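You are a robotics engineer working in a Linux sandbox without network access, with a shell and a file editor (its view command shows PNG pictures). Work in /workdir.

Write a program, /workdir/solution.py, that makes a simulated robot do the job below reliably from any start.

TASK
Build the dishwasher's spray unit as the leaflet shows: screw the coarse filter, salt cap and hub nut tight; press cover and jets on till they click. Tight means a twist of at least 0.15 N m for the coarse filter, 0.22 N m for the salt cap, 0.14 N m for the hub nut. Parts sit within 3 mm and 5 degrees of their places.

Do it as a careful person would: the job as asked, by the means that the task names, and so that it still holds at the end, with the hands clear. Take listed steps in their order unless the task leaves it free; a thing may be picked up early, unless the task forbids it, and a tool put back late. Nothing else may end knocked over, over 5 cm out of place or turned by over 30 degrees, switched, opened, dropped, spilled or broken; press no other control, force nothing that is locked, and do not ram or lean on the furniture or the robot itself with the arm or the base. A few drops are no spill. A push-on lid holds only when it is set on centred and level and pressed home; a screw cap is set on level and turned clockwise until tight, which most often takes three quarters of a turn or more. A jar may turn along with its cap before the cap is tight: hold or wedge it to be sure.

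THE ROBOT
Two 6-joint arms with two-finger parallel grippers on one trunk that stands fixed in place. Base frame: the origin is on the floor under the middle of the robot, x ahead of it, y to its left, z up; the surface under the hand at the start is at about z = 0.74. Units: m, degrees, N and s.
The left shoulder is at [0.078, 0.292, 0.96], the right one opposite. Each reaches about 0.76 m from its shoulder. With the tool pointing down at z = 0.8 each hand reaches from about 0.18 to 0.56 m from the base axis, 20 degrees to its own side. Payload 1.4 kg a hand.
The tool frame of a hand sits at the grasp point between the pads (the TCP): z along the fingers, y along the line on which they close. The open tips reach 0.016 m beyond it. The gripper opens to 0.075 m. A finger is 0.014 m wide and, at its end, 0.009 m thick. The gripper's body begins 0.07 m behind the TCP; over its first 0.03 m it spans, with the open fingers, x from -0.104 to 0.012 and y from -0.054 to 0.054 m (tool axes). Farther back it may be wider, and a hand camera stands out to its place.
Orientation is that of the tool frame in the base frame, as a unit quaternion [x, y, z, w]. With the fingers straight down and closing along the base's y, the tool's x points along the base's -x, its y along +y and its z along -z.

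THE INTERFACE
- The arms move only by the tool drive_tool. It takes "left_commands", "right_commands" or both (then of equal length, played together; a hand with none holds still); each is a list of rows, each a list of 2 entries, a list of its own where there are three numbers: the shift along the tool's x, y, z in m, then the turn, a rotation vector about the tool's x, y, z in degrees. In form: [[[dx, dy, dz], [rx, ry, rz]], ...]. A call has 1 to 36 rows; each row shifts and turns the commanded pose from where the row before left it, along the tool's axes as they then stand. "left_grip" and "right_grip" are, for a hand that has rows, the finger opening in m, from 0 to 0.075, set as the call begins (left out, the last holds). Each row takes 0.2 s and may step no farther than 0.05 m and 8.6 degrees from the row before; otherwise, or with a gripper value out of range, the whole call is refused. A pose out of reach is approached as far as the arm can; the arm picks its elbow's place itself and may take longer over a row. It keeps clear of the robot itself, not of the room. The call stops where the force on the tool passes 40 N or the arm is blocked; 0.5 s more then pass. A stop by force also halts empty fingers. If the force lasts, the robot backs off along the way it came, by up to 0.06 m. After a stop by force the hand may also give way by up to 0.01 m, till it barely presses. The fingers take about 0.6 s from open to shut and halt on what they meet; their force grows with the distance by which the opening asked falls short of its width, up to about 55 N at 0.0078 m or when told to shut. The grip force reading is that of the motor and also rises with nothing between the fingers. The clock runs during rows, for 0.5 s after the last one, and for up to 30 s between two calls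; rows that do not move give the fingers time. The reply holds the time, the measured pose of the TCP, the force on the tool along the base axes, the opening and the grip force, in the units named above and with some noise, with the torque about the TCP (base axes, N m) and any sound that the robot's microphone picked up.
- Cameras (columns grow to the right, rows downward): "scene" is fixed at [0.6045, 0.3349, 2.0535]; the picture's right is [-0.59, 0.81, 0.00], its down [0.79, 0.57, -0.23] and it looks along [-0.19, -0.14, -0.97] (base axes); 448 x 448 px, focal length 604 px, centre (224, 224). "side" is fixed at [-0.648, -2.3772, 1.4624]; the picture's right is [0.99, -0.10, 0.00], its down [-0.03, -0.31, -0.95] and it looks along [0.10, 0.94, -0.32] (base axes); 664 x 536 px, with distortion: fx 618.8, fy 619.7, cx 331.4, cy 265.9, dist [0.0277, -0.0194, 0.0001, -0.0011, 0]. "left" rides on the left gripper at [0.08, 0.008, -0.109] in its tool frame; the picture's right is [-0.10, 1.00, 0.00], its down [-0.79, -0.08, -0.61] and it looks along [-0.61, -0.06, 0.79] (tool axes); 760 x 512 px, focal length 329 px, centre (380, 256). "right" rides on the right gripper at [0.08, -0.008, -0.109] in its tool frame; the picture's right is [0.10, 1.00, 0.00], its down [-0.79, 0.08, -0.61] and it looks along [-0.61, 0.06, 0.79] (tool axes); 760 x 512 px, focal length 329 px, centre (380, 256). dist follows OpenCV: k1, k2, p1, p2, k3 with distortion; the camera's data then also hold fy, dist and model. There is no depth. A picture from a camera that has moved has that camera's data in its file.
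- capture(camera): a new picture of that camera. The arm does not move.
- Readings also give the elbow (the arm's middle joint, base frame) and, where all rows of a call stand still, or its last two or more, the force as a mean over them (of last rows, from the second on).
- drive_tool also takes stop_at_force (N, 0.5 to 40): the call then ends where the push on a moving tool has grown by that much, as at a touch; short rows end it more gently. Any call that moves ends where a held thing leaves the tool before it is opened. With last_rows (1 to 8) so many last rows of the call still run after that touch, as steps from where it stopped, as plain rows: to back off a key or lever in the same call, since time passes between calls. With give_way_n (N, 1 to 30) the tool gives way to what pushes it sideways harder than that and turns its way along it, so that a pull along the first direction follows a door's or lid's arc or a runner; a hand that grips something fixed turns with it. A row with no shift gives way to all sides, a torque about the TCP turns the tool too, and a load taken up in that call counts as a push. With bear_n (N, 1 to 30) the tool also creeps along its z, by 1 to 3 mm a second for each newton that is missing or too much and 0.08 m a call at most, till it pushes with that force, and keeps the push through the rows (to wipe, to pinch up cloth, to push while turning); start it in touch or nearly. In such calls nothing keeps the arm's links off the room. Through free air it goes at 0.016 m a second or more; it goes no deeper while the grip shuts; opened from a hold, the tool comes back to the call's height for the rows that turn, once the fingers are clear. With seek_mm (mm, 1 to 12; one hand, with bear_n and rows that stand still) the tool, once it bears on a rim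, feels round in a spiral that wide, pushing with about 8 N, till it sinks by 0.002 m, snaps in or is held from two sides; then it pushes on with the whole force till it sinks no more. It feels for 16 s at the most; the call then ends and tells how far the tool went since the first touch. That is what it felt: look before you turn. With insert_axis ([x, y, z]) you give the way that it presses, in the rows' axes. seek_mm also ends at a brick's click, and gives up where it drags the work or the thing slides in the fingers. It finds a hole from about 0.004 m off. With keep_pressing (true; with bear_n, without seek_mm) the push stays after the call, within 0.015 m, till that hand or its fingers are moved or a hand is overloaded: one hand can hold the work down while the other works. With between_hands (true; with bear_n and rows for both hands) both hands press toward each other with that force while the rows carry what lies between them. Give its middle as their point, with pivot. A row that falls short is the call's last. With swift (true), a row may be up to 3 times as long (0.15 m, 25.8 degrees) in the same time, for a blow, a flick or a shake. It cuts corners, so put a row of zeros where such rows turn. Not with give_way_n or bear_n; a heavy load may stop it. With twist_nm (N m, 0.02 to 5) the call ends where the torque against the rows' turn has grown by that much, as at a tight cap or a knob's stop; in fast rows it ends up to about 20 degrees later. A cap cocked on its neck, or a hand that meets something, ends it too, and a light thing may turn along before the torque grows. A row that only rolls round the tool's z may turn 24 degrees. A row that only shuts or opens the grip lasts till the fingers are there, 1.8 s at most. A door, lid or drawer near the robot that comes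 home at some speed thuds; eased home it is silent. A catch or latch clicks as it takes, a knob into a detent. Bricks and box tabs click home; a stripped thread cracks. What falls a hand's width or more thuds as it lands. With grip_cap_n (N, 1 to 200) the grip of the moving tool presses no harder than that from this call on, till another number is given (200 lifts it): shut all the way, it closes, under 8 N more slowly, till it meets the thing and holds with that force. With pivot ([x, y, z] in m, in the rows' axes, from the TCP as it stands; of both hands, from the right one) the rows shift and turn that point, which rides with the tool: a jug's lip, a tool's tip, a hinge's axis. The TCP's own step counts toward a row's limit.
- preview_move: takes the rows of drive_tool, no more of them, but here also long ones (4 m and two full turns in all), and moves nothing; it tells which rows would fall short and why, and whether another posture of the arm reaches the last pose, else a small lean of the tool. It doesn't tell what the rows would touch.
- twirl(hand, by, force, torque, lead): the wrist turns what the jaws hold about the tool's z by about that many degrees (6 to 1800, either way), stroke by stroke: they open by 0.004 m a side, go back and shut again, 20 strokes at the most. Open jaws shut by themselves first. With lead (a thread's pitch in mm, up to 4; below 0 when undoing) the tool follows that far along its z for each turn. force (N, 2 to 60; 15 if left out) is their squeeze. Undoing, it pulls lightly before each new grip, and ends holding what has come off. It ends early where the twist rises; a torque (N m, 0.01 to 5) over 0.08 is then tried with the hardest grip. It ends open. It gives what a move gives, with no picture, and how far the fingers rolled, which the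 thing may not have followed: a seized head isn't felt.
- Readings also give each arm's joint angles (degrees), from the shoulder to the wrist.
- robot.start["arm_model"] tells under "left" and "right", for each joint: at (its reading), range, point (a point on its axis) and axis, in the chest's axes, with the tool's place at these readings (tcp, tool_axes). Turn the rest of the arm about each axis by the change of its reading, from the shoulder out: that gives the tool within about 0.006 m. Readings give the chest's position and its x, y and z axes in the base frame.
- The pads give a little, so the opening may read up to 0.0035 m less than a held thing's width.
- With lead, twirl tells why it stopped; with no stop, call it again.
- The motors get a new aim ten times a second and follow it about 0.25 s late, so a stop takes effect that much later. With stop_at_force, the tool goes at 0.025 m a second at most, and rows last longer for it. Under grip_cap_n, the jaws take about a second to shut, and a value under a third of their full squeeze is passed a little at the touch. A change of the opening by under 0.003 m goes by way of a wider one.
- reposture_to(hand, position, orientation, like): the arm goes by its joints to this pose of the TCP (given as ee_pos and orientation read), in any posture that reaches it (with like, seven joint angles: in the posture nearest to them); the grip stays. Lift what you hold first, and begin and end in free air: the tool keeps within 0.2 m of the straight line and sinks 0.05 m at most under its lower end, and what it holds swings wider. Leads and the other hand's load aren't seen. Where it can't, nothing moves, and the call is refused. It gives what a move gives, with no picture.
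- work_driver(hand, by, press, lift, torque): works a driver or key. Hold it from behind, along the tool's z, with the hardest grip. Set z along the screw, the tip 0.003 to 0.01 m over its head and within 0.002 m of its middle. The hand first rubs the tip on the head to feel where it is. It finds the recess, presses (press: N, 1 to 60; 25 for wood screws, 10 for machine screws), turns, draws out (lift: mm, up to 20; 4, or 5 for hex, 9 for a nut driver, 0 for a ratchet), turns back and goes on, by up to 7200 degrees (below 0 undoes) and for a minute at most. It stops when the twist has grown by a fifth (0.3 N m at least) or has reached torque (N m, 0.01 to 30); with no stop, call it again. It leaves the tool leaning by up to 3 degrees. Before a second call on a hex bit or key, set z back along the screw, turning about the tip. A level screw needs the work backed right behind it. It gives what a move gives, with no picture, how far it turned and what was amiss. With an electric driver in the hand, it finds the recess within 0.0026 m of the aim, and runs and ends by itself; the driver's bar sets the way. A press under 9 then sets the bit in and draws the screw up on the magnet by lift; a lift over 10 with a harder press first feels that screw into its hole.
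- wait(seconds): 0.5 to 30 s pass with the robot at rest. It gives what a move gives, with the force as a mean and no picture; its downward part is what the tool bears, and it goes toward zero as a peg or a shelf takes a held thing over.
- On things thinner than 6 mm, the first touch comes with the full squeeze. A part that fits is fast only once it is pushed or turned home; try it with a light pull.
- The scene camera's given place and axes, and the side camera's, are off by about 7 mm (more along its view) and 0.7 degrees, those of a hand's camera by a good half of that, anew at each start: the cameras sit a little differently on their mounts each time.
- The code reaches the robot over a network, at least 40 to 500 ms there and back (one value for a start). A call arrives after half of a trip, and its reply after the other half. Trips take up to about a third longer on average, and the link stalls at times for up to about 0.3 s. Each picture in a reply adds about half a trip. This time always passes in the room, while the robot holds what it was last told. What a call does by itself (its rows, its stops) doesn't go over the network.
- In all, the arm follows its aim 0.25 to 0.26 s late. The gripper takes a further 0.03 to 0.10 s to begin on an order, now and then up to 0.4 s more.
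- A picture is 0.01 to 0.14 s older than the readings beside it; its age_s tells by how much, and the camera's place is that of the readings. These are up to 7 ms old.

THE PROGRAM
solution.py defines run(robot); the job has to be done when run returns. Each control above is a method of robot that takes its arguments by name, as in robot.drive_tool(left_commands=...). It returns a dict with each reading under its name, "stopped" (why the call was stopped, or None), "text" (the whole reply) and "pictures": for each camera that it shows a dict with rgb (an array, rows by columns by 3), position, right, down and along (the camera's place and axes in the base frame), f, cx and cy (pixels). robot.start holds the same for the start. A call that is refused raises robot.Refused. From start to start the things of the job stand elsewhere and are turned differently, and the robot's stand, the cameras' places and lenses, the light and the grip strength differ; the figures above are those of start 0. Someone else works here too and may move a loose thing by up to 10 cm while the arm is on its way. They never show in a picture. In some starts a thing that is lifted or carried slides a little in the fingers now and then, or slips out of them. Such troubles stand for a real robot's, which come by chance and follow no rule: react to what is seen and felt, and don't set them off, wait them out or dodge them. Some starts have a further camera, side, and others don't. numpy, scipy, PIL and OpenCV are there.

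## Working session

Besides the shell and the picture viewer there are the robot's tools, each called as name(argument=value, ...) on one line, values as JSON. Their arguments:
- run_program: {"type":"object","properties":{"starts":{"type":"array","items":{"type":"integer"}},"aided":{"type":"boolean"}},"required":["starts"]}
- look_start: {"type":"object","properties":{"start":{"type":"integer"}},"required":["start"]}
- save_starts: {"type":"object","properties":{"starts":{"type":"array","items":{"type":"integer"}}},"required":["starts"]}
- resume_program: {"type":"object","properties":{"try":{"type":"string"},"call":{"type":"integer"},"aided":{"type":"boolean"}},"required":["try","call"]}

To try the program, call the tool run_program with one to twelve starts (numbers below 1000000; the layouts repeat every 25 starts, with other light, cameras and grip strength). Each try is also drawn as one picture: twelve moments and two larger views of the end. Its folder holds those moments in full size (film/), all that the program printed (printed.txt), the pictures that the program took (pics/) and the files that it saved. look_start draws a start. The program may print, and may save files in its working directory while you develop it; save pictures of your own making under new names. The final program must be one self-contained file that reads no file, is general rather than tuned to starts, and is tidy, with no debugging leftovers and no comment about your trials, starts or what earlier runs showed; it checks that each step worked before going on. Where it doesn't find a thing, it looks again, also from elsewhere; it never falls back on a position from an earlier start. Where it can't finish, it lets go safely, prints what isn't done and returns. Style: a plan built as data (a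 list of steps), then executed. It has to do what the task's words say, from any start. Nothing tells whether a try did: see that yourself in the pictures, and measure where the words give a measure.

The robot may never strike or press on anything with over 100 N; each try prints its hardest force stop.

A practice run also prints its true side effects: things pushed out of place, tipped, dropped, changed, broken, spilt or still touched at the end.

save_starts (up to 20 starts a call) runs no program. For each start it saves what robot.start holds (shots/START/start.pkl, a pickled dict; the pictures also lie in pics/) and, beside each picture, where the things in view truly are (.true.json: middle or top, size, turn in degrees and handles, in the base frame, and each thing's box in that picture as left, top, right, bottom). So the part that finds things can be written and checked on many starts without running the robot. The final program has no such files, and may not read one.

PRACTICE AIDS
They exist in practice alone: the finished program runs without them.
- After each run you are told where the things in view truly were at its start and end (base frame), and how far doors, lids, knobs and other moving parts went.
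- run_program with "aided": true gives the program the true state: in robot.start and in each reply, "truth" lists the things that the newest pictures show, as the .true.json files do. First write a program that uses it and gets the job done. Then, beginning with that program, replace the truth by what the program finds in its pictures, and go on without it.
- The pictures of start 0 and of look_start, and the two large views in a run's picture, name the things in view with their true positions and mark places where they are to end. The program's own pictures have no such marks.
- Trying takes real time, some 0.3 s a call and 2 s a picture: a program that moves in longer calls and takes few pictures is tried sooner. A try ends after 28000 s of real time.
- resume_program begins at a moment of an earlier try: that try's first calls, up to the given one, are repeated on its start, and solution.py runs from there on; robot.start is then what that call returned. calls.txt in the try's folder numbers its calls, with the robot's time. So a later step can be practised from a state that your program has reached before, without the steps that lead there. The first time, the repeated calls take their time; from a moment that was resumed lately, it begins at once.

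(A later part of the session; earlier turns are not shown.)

```bash
cd /workdir; cat src/arm.py src/skills.py
```

```text
# ---------------------------------------------------------------- arms

JOINTS = [0, 1, 3, 4, 5, 6]
DOWN = np.diag([-1.0, 1.0, -1.0])
OPEN = 0.075
PLAY = np.array([0.13, 0.25, 0.17, 0.22, 0.22, 0.2])   # degrees by which each joint trails its command
STIFFNESS = 620    # N for each metre by which the command lies below what the tool touches
LEAST_ELBOW = 28   # degrees; a straighter arm follows badly
STILL = [[0, 0, 0], [0, 0, 0]]


def exact(axes):
    """The rotation nearest to three rounded axes."""
    return Rotation.from_matrix(np.transpose(axes)).as_matrix()


def camera_of(shot):
    return pose(shot["position"], exact([shot["right"], shot["down"], shot["along"]]))


def eased(length, pace):
    """The shares of a way at each row, for a soft start and end."""
    return (1 - np.cos(np.linspace(0, np.pi, int(1.5 * length / pace) + 2)[1:, None])) / 2


class Chain:
    """An arm's kinematics as its motors know them: a swivel, three parallel joints and a wrist. Angles in degrees."""

    def __init__(self, model, chest):
        self.home, self.limits, points, axes = (np.array(model[key], float)[JOINTS] for key in ("at", "range", "point", "axis"))
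        self.limits[2, 0] = LEAST_ELBOW
        self.points, self.axes = apply(chest, points), unit(axes) @ chest[:3, :3].T
        self.tool = chest @ pose(model["tcp"], exact(model["tool_axes"]))
        self.wrist = self.points[5] + self.axes[5] * dot(self.points[4] - self.points[5], self.axes[5])

    def forward(self, joints):
        T = self.tool
        for i in reversed(range(6)):
            rotation = turn(self.axes[i], joints[..., i] - self.home[i])
            T = pose(self.points[i] - rotation @ self.points[i], rotation) @ T
        return T

    def solve(self, T):
        """The joints for poses; where one is too far, the elbow's angle lies below its limit."""
        (swivel, hinge, _, _, side, shaft), points = self.axes, self.points
        rotation = T[..., :3, :3] @ self.tool[:3, :3].T
        wrist = T[..., :3, 3] + turned(rotation, self.wrist - self.tool[:3, 3]) - points[0]
        swing = angle_about(swivel, self.wrist - points[0], wrist)
        rotation, wrist = turn(swivel, -swing) @ rotation, points[0] + turned(turn(swivel, -swing), wrist)
        new_shaft = turned(rotation, shaft)
        new_side = unit(np.cross(hinge, new_shaft)) * np.sign(dot(side, np.cross(hinge, shaft)))
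        pitch = angle_about(hinge, side, new_side)
        yaw = angle_about(new_side, turned(turn(hinge, pitch), shaft), new_shaft)
        roll = angle_about(new_shaft, new_side, turned(rotation, side))
        span = wrist + turned(turn(hinge, pitch), points[3] - self.wrist) - points[1]
        upper, fore, span = (v - dot(v, hinge)[..., None] * hinge for v in (points[2] - points[1], points[3] - points[2], span))
        cosine = (dot(span, span) - dot(upper, upper) - dot(fore, fore)) / (2 * np.sqrt(dot(upper, upper) * dot(fore, fore)))
        elbow = np.degrees(np.arccos(np.clip(cosine, -1, 1))) - angle_about(hinge, upper, fore)
        kept = np.maximum(elbow, LEAST_ELBOW - self.home[2])
        shoulder = angle_about(hinge, upper + turned(turn(hinge, kept), fore), span)
        return wrap(self.home + np.stack([swing, shoulder, elbow, pitch - shoulder - kept, yaw, roll], -1))

    def slack(self, joints):
        """How many degrees the joints stay within their limits."""
        return np.minimum(joints - self.limits[:, 0], self.limits[:, 1] - joints).min(-1)


class Arm:
    """One arm. Its errors (joint offsets, sag, base, camera mount) turn readings into true poses and back."""

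    DOUBT = np.r_[[0.4] * 3, [2.2] * 3, [0.0015] * 3, np.radians([0.15, 0.3, 0.2]), [0.004] * 3, np.radians([0.3] * 3)]
    EASY = np.array([0.0, 30, 90, 60, 90, 0])

    def __init__(self, robot, hand):
        self.robot, self.hand, self.side = robot, hand, 1 if hand == "left" else -1
        start = robot.start
        self.chain = Chain(start["arm_model"][hand], pose(start["chest position"], exact(start["chest axes"])))
        self.leaning, self.mount_offsets = np.zeros(6), []
        self.part, self.grip, self.hold, self.parked, self.sounds = None, None, None, False, []
        self.calibrate(np.zeros(len(self.DOUBT)), pose())
        self.read(start)
        self.given_mount = inverse(self.reading) @ camera_of(start["pictures"][hand])

    def read(self, reply):
        self.reply, self.width, self.force = reply, reply[self.hand + "_width"], reply[self.hand + "_wrist_force"]
        self.sounds += re.findall(r"snap|click|pop|crack|thud", str(reply.get("heard")))
        self.reading = pose(reply[self.hand + "_ee_pos"], Rotation.from_quat(reply[self.hand + "_orientation"]).as_matrix())
        self.joints = self.chain.solve(self.reading)

    def rest(self):
        """Waits till the arm has stopped swinging."""
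        for _ in range(8):
            before = self.reading
            self.read(self.robot.wait(seconds=0.5))
            if np.abs(difference(self.reading, before)[:3]).max() < 0.00025:
                break

    def capture(self):
        """Takes a picture at rest. The camera's place in it is the newest and finest reading of the arm."""
        self.rest()
        shot = self.robot.capture(camera=self.hand)["pictures"][self.hand]
        self.mount_offsets.append(difference(inverse(self.reading) @ camera_of(shot), self.given_mount))
        self.joints = self.chain.solve(camera_of(shot) @ inverse(nudged(self.given_mount, np.median(self.mount_offsets, 0))))
        return shot

    def bend(self, joints, errors):
        """By how much the joints truly differ from their readings: their offsets, and the sag under the arm's weight."""
        slopes = np.concatenate([np.cumsum(joints[..., 1:4], -1) - (0, 14, 0), 90 - joints[..., 4:5]], -1)
        return errors[:6] + np.sin(np.radians(slopes)) @ np.diag([0, 0.55, 0.25, 0.9, 0.4, 0])[1:5]

    def base(self, errors):
        """Where the arm is truly mounted, given that its readings are nearly right in an easy posture."""
        lean = rot(errors[9:12] + (0, -0.0168, 0))
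        read, bent = self.chain.forward(np.array([self.EASY, self.EASY + self.bend(self.EASY, errors)]))[:, :3, 3]
        return pose(read - lean @ bent + errors[6:9] + (-0.0006, 0, 0.0016), lean)

    def bent(self, joints, errors):
        return self.chain.forward(joints + self.bend(joints, errors))

    def true(self, joints):
        """Where the tool is at these readings, in the tub's frame."""
        return self.stand @ self.bent(joints, self.errors)

    def mount(self, errors=None):
        return nudged(self.given_mount, (self.errors if errors is None else errors)[12:])

    def calibrate(self, errors, tub):
        self.errors, self.stand = errors, inverse(tub) @ self.base(errors)

    def aim(self, T):
        """The joint readings at which the tool truly is at T."""
        joints = self.chain.solve(inverse(self.stand) @ T)
        return joints - self.bend(joints - self.errors[:6], self.errors)

    def reaches(self, T, spare=1.0):
        return self.chain.slack(self.aim(T)) > spare

    @property
    def tool(self):
        return self.true(self.joints)

    @property
    def twist(self):
        """The torque against a clockwise turn, with the joints' friction in it."""
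        return self.reply[self.hand + "_moment"][2]

    @property
    def gripping(self):
        return abs(self.width - self.grip.width + 0.0015) < 0.004

    @property
    def held(self):
        """Where the part in the hand is."""
        return self.tool @ inverse(self.hold)

    def call(self, rows, grip=None, **options):
        self.read(self.robot.drive_tool(**{self.hand + "_commands": rows}, **({} if grip is None else {self.hand + "_grip": float(grip)}), **options))
        return self.reply

    def follow(self, path, grip=None, play=PLAY, **options):
        """Leads the joints through a path, a row for each step, with the command ahead by the play of each joint."""
        last, commands = self.joints, [self.joints + play * self.leaning]
        for joints in path:
            moving = np.abs(joints - last) > 0.025
            self.leaning, last = np.where(moving, np.sign(joints - last), self.leaning), np.where(moving, joints, last)
            commands.append(last + play * self.leaning)
        poses = self.chain.forward(np.array(commands))
        rows = []
        for A, B in zip(poses, poses[1:]):
            step = difference(B, A)
            count = int(max(np.linalg.norm(step[:3]) / 0.049, np.linalg.norm(step[3:]) / np.radians(8.4))) + 1
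            for k in range(count):
                back = (rot(step[3:] * k / count) @ A[:3, :3]).T
                rows.append([(back @ step[:3] / count).tolist(), np.degrees(back @ step[3:] / count).tolist()])
        for k in range(0, len(rows), 36):
            if self.call(rows[k:k + 36], grip, **options)["stopped"]:
                break
        return self.reply["stopped"]

    def line(self, start, end, pace):
        """The joints along a straight way, drawn in where it is out of reach."""
        step = difference(end, start)
        return self.within_limits(self.aim(nudged(start, eased(max(np.linalg.norm(step[:3]), 0.3 * np.linalg.norm(step[3:])), pace) * step)))

    def sweep(self, start, end, pace):
        """The joints on their own straight way between two poses."""
        start, end = self.within_limits(self.aim(start)), self.within_limits(self.aim(end))
        step = difference(self.true(end), self.true(start))
        return start + eased(max(np.linalg.norm(step[:3]), np.abs(end - start).max() / 190), pace) * (end - start)

    def within_limits(self, joints):
        return np.clip(joints, self.chain.limits[:, 0], self.chain.limits[:, 1] - 0.5)

    def go(self, goal, pace=0.01, grip=None, **options):
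        return self.follow(self.line(self.tool, goal, pace), grip, **options)

    def push(self, depth, force):
        """Goes down by about that much, or till it pushes with that force. Returns whether it met it."""
        stopped = self.go(shifted(self.tool, -(depth + force / (0.8 * STIFFNESS)) * Z), 0.004, stop_at_force=force)
        self.relax()
        return bool(stopped)

    def relax(self):
        """Takes the weight off whatever the tool bears on."""
        for _ in range(4):
            if self.force[2] > 3:
                self.go(shifted(self.tool, 0.8 * self.force[2] / STIFFNESS * Z))

    def miss(self, goal):
        step = difference(goal, self.tool)
        return max(np.linalg.norm(step[:2]), 0.5 * abs(step[2]), 0.04 * np.linalg.norm(step[3:]))

    def settle(self, goal, tolerance=0.0004, tries=9):
        """Takes out what friction has left of a move, in ever smaller steps."""
        for _ in range(tries):
            if self.miss(goal) < tolerance:
                break
            gain = 1 if self.miss(goal) > 0.002 else np.array([0.7, 0.7, 0.45, 0.3, 0.3, 0.3])
            if self.follow(self.line(self.tool, nudged(self.tool, gain * difference(goal, self.tool)), 0.005), play=PLAY / 2):
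                break
        return self.miss(goal)


class Calibration:
    """Finds the errors of both arms and the tub's place from all sightings of the tub and of the fingers."""

    def __init__(self, arms):
        self.arms, self.place, self.sightings = arms, np.array([0.4, 0, 0]), {arm: ([], []) for arm in arms}
        for arm in arms:
            arm.calibrate(arm.errors, self.tub)

    @staticmethod
    def on_bench(place):
        return pose((*place[:2], BENCH), turn(Z, place[2]))

    @property
    def tub(self):
        return self.on_bench(self.place)

    def seen(self, arm, is_tub):
        return len(self.sightings[arm][is_tub])

    def add(self, arm, camera, fit, is_tub):
        """A fit made with the camera supposed there: of the tub in the room, or of the fingers in the tool's frame."""
        noise = np.linalg.inv(spread(0.6, 0.12) if is_tub else spread(0.3, 0.25))
        values, vectors = np.linalg.eigh(noise - noise @ np.linalg.solve(fit.information + noise, noise))
        if is_tub and not any(self.seen(other, True) for other in self.arms):
            self.place = np.r_[(self.tub @ fit.pose)[:2, 3], heading(self.tub @ fit.pose)]
        self.sightings[arm][is_tub].append((arm.joints, inverse(camera) @ fit.pose, (vectors * np.sqrt(np.maximum(values, 0))).T))

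    def misses(self, guess):
        misses = [(guess[:3] - self.place) * 1e-3]
        for arm, errors in zip(self.arms, np.split(guess[3:] * np.tile(Arm.DOUBT, 2), 2)):
            for is_tub, sightings in enumerate(self.sightings[arm]):
                if sightings:
                    joints, seen, weights = map(np.array, zip(*sightings))
                    seen = arm.mount(errors) @ seen
                    if is_tub:
                        seen = inverse(self.on_bench(guess)) @ arm.base(errors) @ arm.bent(joints, errors) @ seen
                    miss = turned(weights, difference(seen, pose()))
                    size = dot(miss, miss)[:, None] + 1e-9
                    misses.append((miss * np.sqrt(30 * np.log1p(size / 30) / size)).ravel())
        return np.concatenate(misses + [guess[3:]])

    def solve(self):
        guess = np.concatenate([self.place] + [arm.errors / Arm.DOUBT for arm in self.arms])
        guess = least_squares(self.misses, guess, x_scale="jac", max_nfev=12, ftol=1e-4).x
        self.place = guess[:3]
        for arm, errors in zip(self.arms, np.split(guess[3:], 2)):
            arm.calibrate(errors * Arm.DOUBT, self.tub)


# ---------------------------------------------------------------- choosing how to carry a part

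@dataclass
class Carry:
    """One arm takes a part from where it lies (turned as in source) to a target, holding it so."""
    cost: float
    arm: Arm
    grip: Grip
    hold: np.ndarray
    bite: np.ndarray = None   # how the fingers first meet the part
    swing: float = 0          # by how much the hand can turn it at the target
    source: np.ndarray = None
    target: np.ndarray = None


NO_CARRY = Carry(NEVER, None, None, None)


def holds(arms, grips, tilts, swings=(0,), stiffness=0.0):
    """All ways to hold a part, the plainest first."""
    found = [Carry(max(abs(tilt) / 5, stiffness * tilt ** 2) + abs(grip.roll) / 2 + (grip != grips[0]) * (3 + 400 * grip.xy[0] ** 2) + (swings[0] - swing) / 40,
                   arm, grip, hold_for(grip, yaw, tilt), hold_for(grip, yaw, tilt, grip.roll), swing)
             for grip in grips for tilt in tilts for yaw in grip.yaws or (0,) for swing in swings for arm in arms]
    return sorted(found, key=lambda carry: carry.cost)


def taking(carry, part, things):
    """The carry with the best way to pick the part up from among the other things."""
    sources = part.pose[None] if carry.grip.yaws else part.pose @ YAWS
    costs = pick_costs(carry.arm, part.kind, sources, carry.grip, carry.bite, things + [(part.kind.shape, part.pose)])
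    for tool in part.shunned:
        costs += 8 * (np.linalg.norm(difference(sources @ carry.bite, tool) * np.repeat((20, 3), 3), axis=1) < 1)
    return replace(carry, cost=carry.cost + costs.min(), source=sources[costs.argmin()])


def leaving(carry, targets, rise, things):
    """The carry with the best of these places to bring the part down on."""
    costs = place_costs(carry.arm, targets, carry.grip, carry.hold, rise, things, carry.swing)
    return replace(carry, cost=carry.cost + costs.min(), target=targets[costs.argmin()])


def cheapest(carries, complete, count=1, most=NEVER):
    """The cheapest possible ones of some carries, given in the order of their own cost, once each is completed."""
    found = []
    for carry in carries:
        if carry.cost > (found[count - 1].cost if len(found) >= count else most):
            break
        found = sorted(found + [done for done in [complete(carry)] if done.cost < most], key=lambda done: done.cost)
    return found[:count]


def ease_of(arms, part, things):
    """The cost of the best way to pick a part up at all."""
    return (cheapest(holds(arms, part.kind.fetch_grips, TILTS), lambda carry: taking(carry, part, things)) or [NO_CARRY])[0].cost


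def fetches_of(arms, part, things):
    """The best ways to pick a part up with each hand at each tilt, since a tilted hand reaches farther."""
    groups = [holds([arm], part.kind.fetch_grips, (tilt,)) for arm in arms for tilt in TILTS]
    found = [cheapest(group, lambda carry: taking(carry, part, things), 3 if part.kind.period else 1, 60) for group in groups]
    return sorted(sum(found, []), key=lambda carry: carry.cost)


def relay(part, fetches, mounts, things, later):
    """The best of the fetches, with a free place on the bench from which one of the mounts can take the part among the later things."""
    nearest = BENCH_EDGE + min(part.kind.radius, 0.03) + 0.012
    spots = pose(np.stack(np.meshgrid(np.arange(nearest, 0.26, 0.02), np.arange(-0.36, 0.37, 0.02), 0), -1).reshape(-1, 3))
    places = spots[:, None] @ YAWS[::2 if part.kind.radius > 0.05 else 3]
    room = np.array([gaps(turns, part.kind.spheres, things, -1).min(1) for turns in np.swapaxes(places, 0, 1)[:None if part.kind.radius > 0.05 else 1]]).T
    places, room = places[room.max(1) > 0.007], room[room.max(1) > 0.007]
    crowding = 5 * (1 - room / 0.04) + 1500 * np.maximum(0.012 - room, 0) + NEVER * (room < 0.007)
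    best = NO_CARRY
    varied = {(mount.arm, round(heading(mount.hold)) % 360, mount.hold[2, 2] > -0.9): mount for mount in reversed(mounts)}
    mounts = [(mount, strain(mount.arm, places @ mount.hold)) for mount in sorted(varied.values(), key=lambda mount: mount.cost) if len(places)]
    for fetch, (mount, strains) in product(fetches, mounts):
        def total(leave, take, crowding):
            leave, take = (costs.reshape(len(crowding), -1) for costs in (leave, take))
            return fetch.cost + mount.cost + crowding + leave + (take if mount.grip.yaws else take.min(1, keepdims=True))
        if fetch.cost + mount.cost > best.cost - 2:
            continue
        bounds = total(strain(fetch.arm, places @ fetch.hold), strains, crowding).min(1)
        for rows in np.array_split(np.argsort(bounds), len(bounds) // 8 + 1):
            if bounds[rows[0]] > best.cost - 4:
                break
            near = places[rows].reshape(-1, 4, 4)
            costs = total(place_costs(fetch.arm, near, fetch.grip, fetch.hold, 0.04, things),
                          pick_costs(mount.arm, part.kind, near, mount.grip, mount.hold, later), crowding[rows])
            if costs.min() < best.cost:
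                best = replace(fetch, cost=costs.min(), target=near[costs.argmin()])
    return best


def choose(arms, part, mounts, things, fresh):
    """How to bring a part to one of the mounts, or else to a place from where that is easier. Also whether it is the former."""
    if not mounts:
        raise Failure("no hand can reach its place")
    direct = (cheapest(mounts, lambda carry: taking(carry, part, things)) or [NO_CARRY])[0]
    if direct.cost < mounts[0].cost + 8:
        return direct, True
    fetches = fetches_of(arms, part, things)
    fetch = relay(part, fetches, mounts, things, things)
    if fresh and fetches and fetches[0].cost > 6 and min(direct.cost, fetch.cost) > mounts[0].cost + fetches[0].cost + 14:
        nearer = relay(part, fetches, holds(arms, part.kind.grips[:1], (0,)), things, things)
        fetch = nearer if nearer.cost + 10 < fetch.cost else fetch
    if min(direct.cost, fetch.cost) >= NEVER:
        raise Failure("no hand can bring it to its place")
    return (direct, True) if direct.cost < fetch.cost + 4 else (fetch, False)


def trailing(path, part):
    """Where a part stands after a cup has drawn it along these points."""
    return pose((path[-1] - (CUP_BORE - part.kind.radius) * unit(path[-1] - path[-2])) * (1, 1, 0))


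def rakings(arms, cup, part, things, later):
    """The ways to set a cup over a part and draw it out to where a hand can take it. Their targets are the cup's whole path."""
    play = CUP_BORE - part.kind.radius
    rim = np.c_[cup.kind.shape.edges[::3, :3] + SKIM * Z, np.zeros(len(cup.kind.shape.edges[::3]))]
    body = np.vstack([rim, (0, 0, 0.004, part.kind.radius)])
    ways = turned(YAWS[:, :3, :3], X)

    def room(points):
        clear = gaps(pose(points.reshape(-1, 3)), body, things, -1).min(1)
        return np.minimum(clear, points.reshape(-1, 3)[:, 0] - BENCH_EDGE - 0.012).reshape(points.shape[:-1])

    grid = np.stack(np.meshgrid(*[np.arange(-0.026, 0.0261, 0.001)] * 2, 0), -1).reshape(-1, 3)
    drops, starts = part.pose[:3, 3] + np.array([unit(grid) * np.minimum(np.linalg.norm(grid, axis=1), play - 0.0015)[:, None], grid])
    first = np.minimum(np.minimum(room(drops), room(starts)), 0.006) - 0.03 * np.linalg.norm(grid, axis=1)
    drops, starts, first = (values[np.argsort(-first)[:600:3]] for values in (drops, starts, first))
    bends = starts[:, None, None] + ways[::5, None] * np.arange(0.015, 0.26, 0.015)[:, None]
    least = np.minimum(np.minimum.accumulate(np.array([room(points) for points in bends]), 2), first[:, None, None])
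    way, length = np.nonzero(least.max(0) > 0.001)
    start = least.argmax(0)[way, length]
    ends = bends[start, way, length][:, None, None] + ways[::5, None] * np.array([[0.025], [0.05]])
    then = np.minimum(np.minimum.accumulate(room(ends), 2), least[start, way, length][:, None, None])
    bend, ends = np.nonzero(then > 0.001)[0], ends[then > 0.001]
    paths = np.stack([drops[start][bend], starts[start][bend], bends[start, way, length][bend], ends], 1)
    costs = 20 * np.linalg.norm(np.diff(paths, axis=1), axis=2).sum(1) - 600 * then[then > 0.001] - 100 * room(ends)
    tried = []
    for path in paths[np.argsort(costs)]:
        end = trailing(path, part)
        if len(tried) < 90 and all(np.linalg.norm(end[:3, 3] - other) > 0.015 for other in tried):
            tried.append(end[:3, 3])
            if cheapest(holds(arms, part.kind.grips, TILTS[::2]), lambda carry: taking(carry, Part(part.kind, end), later), most=10):
                stops = np.array([*path, path[0] + 0.11 * Z, path[0] + 0.05 * Z, *np.linspace(path[1], path[2], 4)[1:3]]) + SKIM * Z
                places = pose(stops, YAWS[::2, None, :3, :3])

                def along(carry):
                    costs = cost_of(carry.arm, places @ carry.hold, carry.grip.opening, things)
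                    return replace(carry, cost=carry.cost + costs.min(), target=places[costs.argmin(), :4])
                found = cheapest(holds(arms, cup.kind.grips, TILTS), along, 8, most=20)
                if found:
                    return found
    return []


# ---------------------------------------------------------------- gripping and setting down

SQUEEZE = 35   # N


class Hands(Workplace):
    """Gripping, carrying and setting down."""

    def hover(self, part, carry):
        """Brings the hand to just before a part, as wide open as there is room for."""
        tool = part.pose @ carry.bite @ pose(-HOVER * Z)
        roomy = gaps(tool[None], hand_spheres(OPEN), self.scene.things()).min() > 0.008
        self.travel(carry.arm, tool, OPEN if roomy else carry.grip.opening)

    def locate(self, part, carry):
        """Looks at a loose part and its neighbours from near by, and leaves the hand before it."""
        arm, view, before = carry.arm, None, part.pose
        if screened(part.pose @ carry.bite @ pose(-HOVER * Z) @ arm.mount(), part.kind, part.pose, self.scene.things(part)) > 0.25:
            view = self.facing(arm, part.pose[:3, 3], 0.13, range(0, 360, 15), part)
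        self.hover(part, carry) if view is None else self.travel(arm, view)
        picture = self.picture(arm, self.look(arm))
        part.pose = self.scene.recognise(picture, part, before, 0.25)[0]
        if part.pose is None or np.linalg.norm(part.pose[:3, 3] - before[:3, 3]) > 0.008:
            self.scene.update(picture)
            raise Failure("it is not where it was")
        note("located", part.kind.name, mm(part.pose, before))
        snap("at", picture, [(part.kind.shape, part.pose)], 1, (130, 30, 630, 380))
        if view is not None:
            self.hover(part, carry)

    def close_on(self, part, carry):
        """Goes down along the fingers and grips a part."""
        arm, grip, goal = carry.arm, carry.grip, part.pose @ carry.bite
        for back, tolerance in (0.05, 0.0015), ((part.kind.face - grip.height + 0.006) / -goal[2, 2], 0.001):
            arm.go(goal @ pose(-back * Z), 0.012, grip.opening, stop_at_force=15 if back < 0.05 else 30)
            arm.settle(goal @ pose(-back * Z), tolerance, 4)
        stopped = arm.go(goal, 0.005, stop_at_force=10)
        if arm.miss(goal) > 0.003 and stopped and arm.go(goal, 0.005, stop_at_force=12) and arm.miss(goal) > 0.003 or arm.settle(goal, 0.0006) > 0.003:
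            raise Failure("the fingers met something beside it")
        note("down", stopped, mm(arm.tool, goal))
        arm.grip = grip
        arm.call([STILL], 0, grip_cap_n=SQUEEZE)
        note("shut", arm.width, arm.reply[arm.hand + "_gripper_force"], mm(arm.tool, goal))
        if not arm.gripping:
            arm.call([STILL], grip.opening)
            raise Failure("the fingers did not close on it")
        off = apply(inverse(arm.tool), apply(part.pose, (*grip.xy, grip.height)))[1]
        arm.part, arm.hold = part, carry.hold @ inverse(goal) @ arm.tool @ pose(off * Y)

    def pick(self, part, carry):
        arm, part.pose = carry.arm, carry.source
        note("=====", part.kind.name, "%.1f" % carry.cost, arm.hand, carry.grip, "tilt %.0f" % np.degrees(np.arccos(-carry.hold[2, 2])), carry.swing, mm(carry.source), np.round(carry.target[..., :3, 3] * 1000))
        part.shunned += (part.pose @ carry.bite,)
        self.locate(part, carry)
        self.close_on(part, carry)
        part.pose, part.loose, part.shunned = None, False, ()
        shift = sidestep(arm, hand_spheres(arm.width), self.load(arm), self.scene.things())
        if shift.any():
            arm.go(shifted(arm.tool, shift + 0.003 * Z), 0.006, stop_at_force=12)
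        arm.go(shifted(arm.tool, 0.03 * Z), 0.008)
        note("lifted", arm.width, shift, said(arm.reply))
        self.check_grip(arm)

    def check_grip(self, arm):
        if not arm.gripping:
            raise Failure("it slipped from the fingers")

    def check_hold(self, arm):
        """Looks where the part sits in the fingers, also if it has slid. Returns the picture."""
        self.check_grip(arm)
        kind, picture = arm.part.kind, self.picture(arm, self.look(arm))
        near, far = (picture.fit(kind.shape, arm.held, reframed(spread(shift, turns), arm.tool[:3, :3]), reach=reach) for shift, turns, reach in (
            ((2, 0.6, 0.8), (0.5, 1, 1 * bool(kind.period)), 10), ((4, 1, 4), (1.5, 5, 3 * bool(kind.period)), 22)))
        fit = far if far.count > 1.15 * near.count + 2 else near
        note("in hand %.2f %d / %.2f %d" % (near.share, near.count, far.share, far.count), *(mm(inverse(arm.tool) @ f.pose, inverse(arm.hold)) for f in (near, far)))
        if fit.good(0.55):
            arm.hold = inverse(fit.pose) @ arm.tool
        snap("held", picture, [(kind.shape, arm.held)], 1, (130, 30, 630, 380))
        return picture

    def release(self, arm):
        """Opens the fingers and draws them back."""
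        arm.relax()
        arm.call([STILL], arm.grip.opening)
        arm.part = None
        arm.go(arm.tool @ pose(-0.02 * Z), 0.008)
        arm.go(shifted(arm.tool, 0.03 * Z), 0.015)

    def lay_aside(self, arm, target):
        part = arm.part
        self.travel(arm, shifted(target, 0.03 * Z) @ arm.hold)
        self.check_hold(arm)
        arm.go(shifted(target, 0.008 * Z) @ arm.hold, stop_at_force=12)
        arm.push(arm.held[2, 3], 6)
        note("aside", said(arm.reply), mm(arm.held, target))
        self.check_grip(arm)
        part.pose, part.loose = pose(arm.held[:3, 3] * (1, 1, 0), turn(Z, heading(arm.held))), True
        self.release(arm)

    def fetch(self, part, uses):
        """Takes a part in hand for one of the carries that uses() lists, by way of other places on the bench if need be."""
        for moves in range(4):
            carry, direct = choose(self.arms, part, uses(), self.scene.things(part), not moves)
            self.pick(part, carry)
            if direct:
                return carry
            self.lay_aside(carry.arm, carry.target)
        raise Failure("no hand can bring it to its place")

    def rake(self, cup, part, uses):
        """Sets the cup over a part that the fingers cannot get at, draws it out and puts the cup back."""
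        carry = self.fetch(cup, uses)
        arm, path = carry.arm, carry.target[:, :3, 3]
        self.travel(arm, shifted(carry.target[0], 0.11 * Z) @ arm.hold)
        self.check_hold(arm)
        points = [path[0] + 0.06 * Z, path[0] + 0.015 * Z, path[0], *np.linspace(path[1], path[2], int(np.linalg.norm(path[2] - path[1]) / 0.03) + 2), path[3]]
        for point in points:
            goal = pose(point, carry.target[0, :3, :3]) @ arm.hold
            stopped = arm.go(goal, 0.005, stop_at_force=10)
            note("rake", stopped, np.round(point * 1000), mm(arm.tool, goal), arm.force)
            self.check_grip(arm)
            if stopped and arm.miss(goal) > 0.003:
                raise Failure("the cup is held up")
            arm.settle(goal, 0.0008, 4)
        part.pose = trailing(path, part)
        arm.go(shifted(arm.tool, -0.004 * unit(path[3] - path[2])))
        arm.go(shifted(arm.tool, 0.03 * Z), 0.006)
        self.lay_aside(arm, shifted(carry.source, -carry.source[2, 3] * Z))
```

```bash
cd /workdir; cat src/geom.py src/shape.py src/models.py src/parts.py
```

```text
import re
from dataclasses import dataclass, replace
from functools import cached_property, lru_cache
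from itertools import product

import cv2
import numpy as np
from scipy.optimize import least_squares
from scipy.spatial.transform import Rotation

# ---------------------------------------------------------------- poses (4 x 4 matrices)

X, Y, Z = np.eye(3)


def unit(v):
    return v / (np.linalg.norm(v, axis=-1, keepdims=True) + 1e-12)


def dot(a, b):
    return np.sum(a * b, -1)


def rot(vector):
    """The rotation matrices of rotation vectors in radians."""
    return Rotation.from_rotvec(np.array(vector, float).reshape(-1, 3)).as_matrix().reshape(np.shape(vector) + (3,))


def turn(axis, degrees):
    return rot(axis * np.radians(degrees)[..., None])


def rotvec(matrix):
    return Rotation.from_matrix(matrix).as_rotvec()


def turned(rotation, vector):
    return (rotation @ np.asarray(vector, float)[..., None])[..., 0]


def angle_about(axis, a, b):
    """The degrees by which a has to turn about the axis to point like b."""
    return np.degrees(np.arctan2(dot(axis, np.cross(a, b)), dot(a, b) - dot(a, axis) * dot(b, axis)))


def pose(position=(0, 0, 0), rotation=np.eye(3)):
    T = np.zeros(np.broadcast_shapes(np.shape(position)[:-1], rotation.shape[:-2]) + (4, 4))
    T[..., :3, :3], T[..., :3, 3], T[..., 3, 3] = rotation, position, 1
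    return T


def inverse(T):
    back = np.swapaxes(T[..., :3, :3], -1, -2)
    return pose(-turned(back, T[..., :3, 3]), back)


def apply(T, points):
    """The points as a pose carries them; for many poses, all of the points for each."""
    return np.asarray(points) @ np.swapaxes(T[..., :3, :3], -1, -2) + (T[:3, 3] if T.ndim == 2 else T[:, None, :3, 3])


def nudged(T, step):
    """T shifted by step[:3] and turned about its own origin by step[3:], along the outer axes."""
    return pose(T[..., :3, 3] + step[..., :3], rot(step[..., 3:]) @ T[..., :3, :3])


def difference(A, B):
    """The step that nudges B into A."""
    return np.concatenate([A[..., :3, 3] - B[..., :3, 3], rotvec(A[..., :3, :3] @ np.swapaxes(B[..., :3, :3], -1, -2))], -1)


def shifted(T, shift):
    return pose(T[..., :3, 3] + shift, T[..., :3, :3])


def heading(T):
    return np.degrees(np.arctan2(T[1, 0], T[0, 0]))


def wrap(degrees, period=360.0):
    return (degrees + period / 2) % period - period / 2


# ---------------------------------------------------------------- shapes of things

# A cue weighs lightness, red against green and yellow against blue so that a thing stands out from its ground.
ANY, LIGHT, DARK, GREY = (0, 0, 0), (1, 0, 0), (-1, 0, 0), (0, -0.5, -2)


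class Shape:
    """A thing as a camera sees it: points along its edges, and solids that hide what lies behind.

    An edge point has a tangent, the normals of its two faces, the radius of its rounding and a cue. It
    counts where it is part of the outline or, if it is a crease, wherever one of its faces is seen.
    """

    def __init__(self, boxes=(), tubes=()):
        self.edges = np.zeros((0, 17))
        self.boxes, self.tubes = [np.array(box) for box in boxes], list(tubes)

    @cached_property
    def bounds(self):
        corners = np.vstack(self.boxes + [[(x - r, y - r, low), (x + r, y + r, high)] for x, y, _, r, low, high in self.tubes] + [self.edges[:, :3]])
        return np.array([corners.min(0), corners.max(0)])

    def edge(self, points, tangent, one, other, bevel=0.0, cue=ANY, crease=False):
        rows = np.zeros((len(points), 17))
        rows[:, 0:3] = points - bevel * (np.asarray(one) + other)
        rows[:, 3:6], rows[:, 6:9], rows[:, 9:12], rows[:, 12:] = tangent, one, other, (bevel, crease, *cue)
        self.edges = np.vstack([self.edges, rows])

    def circle(self, centre, radius, face=1, hole=False, count=48, **look):
        """The upper (face 1) or lower (face -1) rim of an upright cylinder or hole."""
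        angles = (np.arange(count) + 0.5) * 2 * np.pi / count
        out = np.c_[np.cos(angles), np.sin(angles), np.zeros(count)]
        self.edge(centre + radius * out, np.cross(Z, out), face * Z, -out if hole else out, **look)

    def line(self, start, end, one, other, count=20, **look):
        start, end = np.array(start), np.array(end)
        self.edge(start + np.linspace(0.06, 0.94, count)[:, None] * (end - start), unit(end - start), one, other, **look)

    def cylinder(self, radius, low, high, xy=(0, 0), bore=0.0, bevel=0.0005, cue=ANY, count=48, foot=True):
        self.circle((*xy, high), radius, count=count, bevel=bevel, cue=cue)
        if foot:
            self.circle((*xy, low), radius, face=-1, count=count, bevel=bevel, cue=cue)
        heights = np.linspace(low, high, 3 + min(10, int(count * (high - low) / (6 * radius))))[1:-1]
        for side in (1, -1):
            self.edge([(*xy, z) for z in heights], side * Z, np.zeros(3), np.zeros(3), bevel=radius, cue=cue)
        self.tubes.append((*xy, bore, radius, low, high))
        return self

    def block(self, low, high, count=10, **look):
        corners = np.array([low, high])
        for a, b, c in ((0, 1, 2), (1, 2, 0), (2, 0, 1)):
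            for i, j in ((0, 0), (0, 1), (1, 0), (1, 1)):
                ends = corners.copy()
                ends[:, b], ends[:, c] = corners[i, b], corners[j, c]
                self.line(*ends, (2 * i - 1) * np.eye(3)[b], (2 * j - 1) * np.eye(3)[c],
                          count=int(count * np.ptp(ends[:, a]) / np.ptp(corners, axis=0).max() + 0.5), **look)
        self.boxes.append(corners)

    def outline(self, eye):
        """The edge points as they lie for an eye there, the way out of the thing at each, and which of them show."""
        core, tangent, one, other = np.hsplit(self.edges[:, :12], 4)
        bevel = self.edges[:, 12:13]
        ray = core - eye
        across = ray - np.sum(ray * tangent, 1, keepdims=True) * tangent
        out = unit(np.cross(tangent, ray))
        flank = ~one.any(1)
        fronts = (np.sum(one * ray, 1) < 0).astype(int) + (np.sum(other * ray, 1) < 0)
        creased = (fronts == 2) & (self.edges[:, 13] > 0)
        out *= np.where(flank | (np.sum(out * np.where(creased[:, None], other, one + other), 1) > 0), 1, -1)[:, None]
        sine = np.clip(bevel / (np.linalg.norm(across, axis=1, keepdims=True) + 1e-9), 0, 0.99)
        lean = np.where(creased[:, None], unit(one + other), out * np.sqrt(1 - sine ** 2) - unit(across) * sine)
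        return core + bevel * lean, out, flank | (fronts == 1) | creased

    def hides(self, eye, points, margin=0.0):
        """Which of the points the thing's solids hide from the eye."""
        ray = points - eye
        ray = np.where(np.abs(ray) < 1e-9, 1e-9, ray)
        hidden = np.zeros(len(points), bool)
        for low, high in self.boxes:
            a, b = (low - margin - eye) / ray, (high + margin - eye) / ray
            hidden |= np.maximum(np.minimum(a, b).max(1), 0) < np.minimum(np.maximum(a, b).min(1), 1)
        for x, y, bore, radius, low, high in self.tubes:
            a, b = (low - margin - eye[2]) / ray[:, 2], (high + margin - eye[2]) / ray[:, 2]
            enter, leave = np.maximum(np.minimum(a, b), 0), np.minimum(np.maximum(a, b), 1)
            offset, flat = eye[:2] - (x, y), ray[:, :2]
            nearest = np.clip(-(flat @ offset) / np.sum(flat * flat, 1), enter, leave)
            near, first, last = (np.linalg.norm(offset + t[:, None] * flat, axis=1) for t in (nearest, enter, leave))
            hidden |= (enter < leave) & (near < radius + margin) & (np.maximum(first, last) > bore - margin)
        return hidden

    def distance(self, points):
        """How far each point lies outside the thing's solids."""
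        points, nearest = np.ascontiguousarray(points.T), np.inf
        for low, high in self.boxes:
            beyond = np.maximum(low[:, None] - points, points - high[:, None])
            nearest = np.minimum(nearest, np.sqrt(np.sum(np.maximum(beyond, 0) ** 2, 0)) + np.minimum(beyond.max(0), 0))
        for x, y, _, radius, low, high in self.tubes:
            side = np.sqrt((points[0] - x) ** 2 + (points[1] - y) ** 2) - radius
            end = np.maximum(low - points[2], points[2] - high)
            outside = np.sqrt(np.maximum(side, 0) ** 2 + np.maximum(end, 0) ** 2)
            nearest = np.minimum(nearest, outside + np.minimum(np.maximum(side, end), 0))
        return nearest


# The tub's frame stands on the bench under the post, with y toward the sump. Each part's frame is under its middle.
BENCH = 0.74
NECK, SUMP, DRAIN = (0, -0.078), (0, 0.095), (-0.036, 0.040)
BELLY, FLOOR, DECK, RIM, NECK_TOP, SHOULDER, POST_TOP = 0.020, 0.056, 0.075, 0.0815, 0.0935, 0.098, 0.132
PEGS = (0.130, 0.072)


def tub_shape():
    shape, side, near, step, far = Shape(), 0.075, -0.110, -0.050, 0.150
    for s in (1, -1):
        shape.line((s * side, near, DECK), (s * side, step - 0.003, DECK), Z, s * X, 12, cue=DARK)
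        shape.line((s * side, step, RIM), (s * side, far, RIM), Z, s * X, 36, cue=DARK, bevel=0.0027)
        shape.line((s * side, near, BELLY), (s * side, near, DECK), -Y, s * X, 6, cue=DARK)
        shape.boxes.append(np.sort([(s * 0.0735, step, BELLY), (s * 0.067, far - 0.0015, RIM - 0.0015)], axis=0))
    shape.line((-side, near, DECK), (side, near, DECK), Z, -Y, 28, cue=DARK)
    shape.line((-side, far, RIM), (side, far, RIM), Z, Y, 28, cue=DARK, bevel=0.0027)
    shape.boxes += [np.array(box) for box in (
        ((-side, near, BELLY), (side, step, DECK)), ((-side, step, BELLY), (side, far, FLOOR)),
        ((-0.0735, step, BELLY), (0.0735, step + 0.008, RIM - 0.0015)),
        ((-0.0735, far - 0.008, BELLY), (0.0735, far - 0.0015, RIM - 0.0015)))]
    shape.cylinder(0.0201, DECK, NECK_TOP, NECK, bevel=0.0017, cue=LIGHT, foot=False)
    shape.circle((*NECK, NECK_TOP), 0.016, hole=True, crease=True, cue=LIGHT)
    shape.cylinder(0.014, FLOOR, SHOULDER, bevel=0.0015, cue=LIGHT, foot=False, count=32)
    shape.cylinder(0.009, SHOULDER - 0.003, POST_TOP, bevel=0.0007, cue=LIGHT, foot=False, count=32)
    shape.circle((*SUMP, FLOOR), 0.0284, hole=True, crease=True, cue=LIGHT)
    shape.circle((*DRAIN, FLOOR), 0.0095, hole=True, crease=True, cue=LIGHT, count=24)
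    return shape


# One finger's outline as its own camera sees it, in the tool's frame with the fingers shut.
FINGER = np.array([(-44.0, 1.65, -28), (-7.8, -0.2, 15), (4.7, 0.1, 16.3), (5.6, 2.6, 16), (5.7, 7.3, -11.3), (6.4, 22.8, -50)]) / 1000


def finger_corners(width, side):
    return (FINGER + (0, width / 2, 0)) * (1, side, 1)


def fingers_shape(width):
    shape = Shape()
    for side in (1, -1):
        corners = finger_corners(width, side)
        for start, end, count in zip(corners, corners[1:], (13, 4, 1, 8, 12)):
            points = start + np.arange(1, count + 1)[:, None] / (count + 2 if count > 12 else count + 1) * (end - start)
            shape.edge(points, side * unit(end - start), np.zeros(3), np.zeros(3), cue=DARK)
    return shape


def hand_spheres(width):
    """Rows of centre and radius that fill the fingers, the gripper's body, the camera and the wrist."""
    finger = [(x, r, z, r) for z, r, xs in (
        (10.5, 4.5, (-7, -2.5, 2.5)), (3, 4.7, (-17, -7, 2.3)), (-6, 5.5, (-29, -14, 1.5)),
        (-17, 8, (-41, -21, -1)), (-30, 10.5, (-57, -39, -21, -3)), (-46, 12, (-75, -52, -28, -5))) for x in xs]
    edge = [(2.5, y, z, 4) for y, z in ((12, -23), (15.5, -36), (18.5, -47), (21, -58))]
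    finger = np.array(finger + edge) + (0, 500 * width, 0, 0)
    body = [(x, y, -74, 17) for x in np.linspace(-91, -1, 5) for y in np.linspace(-41, 41, 4)]
    behind = [(82, -10, -104, 20), (82, 10, -104, 20), (84, 0, -126, 24), (40, 0, -125, 24), (-44, 0, -135, 64), (-44, 0, -195, 60), (-44, 0, -255, 60)]
    return np.vstack([finger, finger * (1, -1, 1, 1), body, behind]) / 1000


TUB = tub_shape()
# What else stands around the tub: its feet and hose, the wall, the next kit, and the leaflet, which leans away.
FIXTURES = Shape(
    boxes=[((-0.101, -0.102, 0), (0.101, -0.076, 0.007)), ((-0.101, 0.114, 0), (-0.05, 0.141, 0.007)), ((0.05, 0.114, 0), (0.101, 0.141, 0.007)),
           ((0.07, 0.083, 0.022), (0.101, 0.107, 0.048)), ((-0.5, 0.415, 0), (0.6, 0.5, 1)), ((0.008, -0.495, 0), (0.108, -0.425, 0.08)),
           ((-0.2, -0.9, 0), (0.3, -0.475, 0.08)), ((0.125, -0.5, 0), (0.225, -0.43, 0.02))],
    tubes=[(-0.05, -0.41, 0, 0.021, 0, 0.05)])
LEAFLET = Shape(boxes=[((0, -0.22, -0.05), (0.3, 0.27, 0.33))]), pose((0.280, 0, 0), turn(Y, 34.0))
BENCH_EDGE = -0.131   # along x
AREA = (-0.19, -0.46), (0.30, 0.40)
# The robot's trunk in its base frame: a slab, a mast and the feet of both arms.
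TRUNK = Shape(boxes=[((-0.08, -0.43, 0.795), (0.1665, 0.43, 0.865))], tubes=[(x, y, 0, 0.055, 0.86, 1.2) for x, y in ((0, 0), (0.06, 0.3), (0.06, -0.3))])


# ---------------------------------------------------------------- the parts

RED, ORANGE, YELLOW, GREEN, BLUE = (0, 1, 0), (0, 0.5, 0.5), (0, 0, 0.9), (0, -1, 0), (0, -0.3, -0.8)
STEEL = (0.35, -0.4, -1.8)


def knob_shape(radius, height, bevel, cue):
    return Shape().cylinder(radius, 0, height, bevel=bevel, cue=cue)


def ring_shape(radius, bore, height, cue):
    shape = Shape().cylinder(radius, 0, height, bore=bore, cue=cue)
    shape.circle((0, 0, height), bore, hole=True, cue=cue)
    shape.circle((0, 0, 0), bore, hole=True, face=-1, cue=cue)
    return shape


CUP, CUP_BORE = "fine filter", 0.0247   # it is open at both ends


def fine_filter_shape():
    shape = Shape().cylinder(0.0282, 0.052, 0.0657, bore=CUP_BORE, bevel=0.0001, cue=BLUE, count=64)
    shape.circle((0, 0, 0.0657), CUP_BORE, hole=True, cue=BLUE)
    shape.circle((0, 0, 0), 0.0282, face=-1, cue=BLUE)
    shape.tubes.append((0, 0, 0.024, 0.0275, 0, 0.052))
    return shape


def coarse_filter_shape():
    shape = Shape().cylinder(0.0281, 0.040, 0.045, cue=STEEL, count=64).cylinder(0.0224, 0, 0.040, count=32)
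    shape.circle((0, 0, 0.045), 0.0181, hole=True, crease=True, cue=LIGHT, count=32)
    shape.block((-0.0246, -0.006, 0.045), (0.0246, 0.006, 0.0557), count=16, bevel=0.0012)
    return shape


PLATE_HOLES, PLATE_HANDLE = ((-0.0452, 0.0292), (0.0502, 0.0152)), np.array([(-0.0072, -0.0424, 0.003), (0.031, -0.0292, 0.0187)])


def plate_shape():
    shape = Shape()
    shape.block((-0.0932, -0.0682, 0), (0.0932, 0.0682, 0.003), count=40, cue=GREY)
    shape.boxes.clear()
    for x, radius in PLATE_HOLES:
        shape.circle((x, 0, 0.003), radius, hole=True, crease=True, cue=STEEL)
    shape.block(*PLATE_HANDLE, count=10, bevel=0.001)
    shape.boxes.append(np.array([(-0.093, -0.068, 0), (0.093, 0.068, 0.002)]))
    return shape


BLADE = ((0.022, 0.0503, 0.140), (0.0186, 0.0208, 0.0126))
BLADE_TOP, HUB_TOP, PEG_TOP = 0.013, 0.016, 0.018


def spray_arm_shape():
    shape = Shape().cylinder(0.023, 0, HUB_TOP, bore=0.0094, bevel=0.002)
    shape.circle((0, 0, HUB_TOP), 0.0094, hole=True, crease=True, cue=LIGHT, count=32)
    for end in (1, -1):
        for peg in PEGS:
            shape.cylinder(0.00385, BLADE_TOP, PEG_TOP, (end * peg, 0), bevel=0.0003, cue=DARK, count=12)
        for side, (height, face) in product((1, -1), ((BLADE_TOP, Z), (0.003, -Z))):
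            corners = np.c_[np.transpose(BLADE) * (end, side), [height] * 3]
            for a, b, count in zip(corners, corners[1:], (5, 18)):
                shape.line(a, b, face, unit(np.cross(b - a, Z)) * -end * side, count, bevel=0.001)
        shape.line((end * 0.1492, -0.004, BLADE_TOP), (end * 0.1492, 0.004, BLADE_TOP), Z, end * X, 3, bevel=0.001)
    shape.boxes += [np.array([(-x, -y, 0.003), (x, y, BLADE_TOP - 0.001)]) for x, y in ((0.148, 0.011), (0.105, 0.015), (0.075, 0.018))]
    return shape


REST_TOP = 0.014


def rest_shape():
    shape = Shape()
    shape.block((-0.062, -0.032, 0), (0.062, 0.032, 0.004), count=24, cue=STEEL)
    shape.boxes.append(np.array([(-0.059, -0.009, 0), (0.059, 0.009, REST_TOP)]))
    return shape


@dataclass(frozen=True)
class Grip:
    """The fingers close on this width, over a point of the part and with their tips at a height above its foot."""
    width: float
    height: float
    yaws: tuple = ()      # of the tool against the part; none if any will do
    xy: tuple = (0, 0)
    mounts: bool = True   # False if it only serves to fetch the part
    roll: float = 0       # by which the fingers' line slopes till the part has lined up with them

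    @property
    def opening(self):
        return self.width + max(0.007, 0.18 * self.width)


@dataclass(frozen=True)
class Kind:
    name: str
    shape: Shape
    paint: tuple      # red against green, yellow against blue, and the tolerance, as shares of the brightness
    face: float       # the height of what is seen from above
    grips: tuple      # the plainest first
    period: int = 0   # the turn after which the part looks the same; 0 if it is round

    @cached_property
    def radius(self):
        return np.hypot(*self.shape.outline(100 * Z)[0][:, :2].T).max()

    @cached_property
    def fetch_grips(self):
        """All grips; for a round part also one with the pads' front edges, and those with one finger higher than the other."""
        plain = self.grips[-1]
        grips = list(self.grips) + ([] if plain.yaws else [replace(plain, xy=(0.003, 0))])
        for roll in () if plain.yaws else (7, -7, 15, -15, 23, -23):
            sine = abs(np.sin(np.radians(roll)))
            low, high = 0.001 + (plain.opening / 2 + 0.004) * sine, self.face - 0.0045 - plain.width / 2 * sine
            if low <= high:
                grips.append(replace(plain, height=float(np.clip(plain.height, low, high)), roll=roll))
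        return grips

    @cached_property
    def spheres(self):
        """Rows of centre and radius that roughly fill the part."""
        step = min(0.008, self.radius / 2)
        across = np.arange(-int(self.radius / step), int(self.radius / step) + 1)[::1 if self.radius < 0.02 else 2] * step
        grid = np.stack(np.meshgrid(across, across, np.arange(step, 0.07, 2 * step)), -1).reshape(-1, 3)
        grid = grid[self.shape.distance(grid) < step * 0.9]
        return np.c_[grid, np.full(len(grid), step)]


WHITE_PAINT, STEEL_PAINT, ORANGE_PAINT, BLUE_PAINT = (-0.004, -0.009, 0.07), (-0.012, -0.026, 0.036), (0.22, 0.24, 0.1), (-0.10, -0.26, 0.1)
ACROSS, ALONG = (0, 180), (90, 270, 70, 110, 250, 290)
BLADE_GRIPS = tuple(grip for end in (1, -1) for grip in (
    Grip(0.0077, BLADE_TOP + 0.0005, ALONG, (end * PEGS[1], 0), False), Grip(0.0275, 0.003, ACROSS, (end * 0.13, 0), False)))
KINDS = {kind.name: kind for kind in (
    Kind("mesh plate", plate_shape(), STEEL_PAINT, 0.003, (Grip(0.012, 0.005, ACROSS, (0.010, -0.036)), Grip(0.038, 0.005, (90, 270), (0.012, -0.036))), 360),
    Kind("spray arm", spray_arm_shape(), STEEL_PAINT, BLADE_TOP, (Grip(0.046, 0.004, ACROSS), *BLADE_GRIPS), 180),
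    Kind("washer rest", rest_shape(), (-0.038, -0.003, 0.036), 0.004, (), 180),
    Kind("fine filter", fine_filter_shape(), BLUE_PAINT, 0.066, (Grip(0.056, 0.057),)),
    Kind("coarse filter", coarse_filter_shape(), STEEL_PAINT, 0.046, (Grip(0.012, 0.0475, ACROSS), Grip(0.056, 0.034, mounts=False)), 180),
    Kind("salt cap", knob_shape(0.026, 0.020, 0.0024, GREEN), (-0.26, 0.03, 0.1), 0.020, (Grip(0.052, 0.005),)),
    Kind("salt seal", ring_shape(0.026, 0.021, 0.005, ORANGE), ORANGE_PAINT, 0.005, (Grip(0.052, 0.0005),)),
    Kind("bearing washer", ring_shape(0.017, 0.010, 0.006, YELLOW), (0.065, 0.28, 0.09), 0.006, (Grip(0.034, 0.0005),)),
    Kind("hub nut", knob_shape(0.0165, 0.018, 0.0024, BLUE), BLUE_PAINT, 0.018, (Grip(0.033, 0.004),)),
    Kind("pump cover", knob_shape(0.016, 0.016, 0.0018, ANY), WHITE_PAINT, 0.016, (Grip(0.032, 0.004),)),
    Kind("drain valve", knob_shape(0.009, 0.022, 0.002, RED), (0.37, 0.21, 0.08), 0.022, (Grip(0.018, 0.014),)),
    Kind("orange jet", knob_shape(0.008, 0.016, 0.0018, ORANGE), ORANGE_PAINT, 0.016, (Grip(0.016, 0.004),)),
    Kind("white jet", knob_shape(0.008, 0.013, 0.0015, ANY), WHITE_PAINT, 0.013, (Grip(0.016, 0.003),)))}
```

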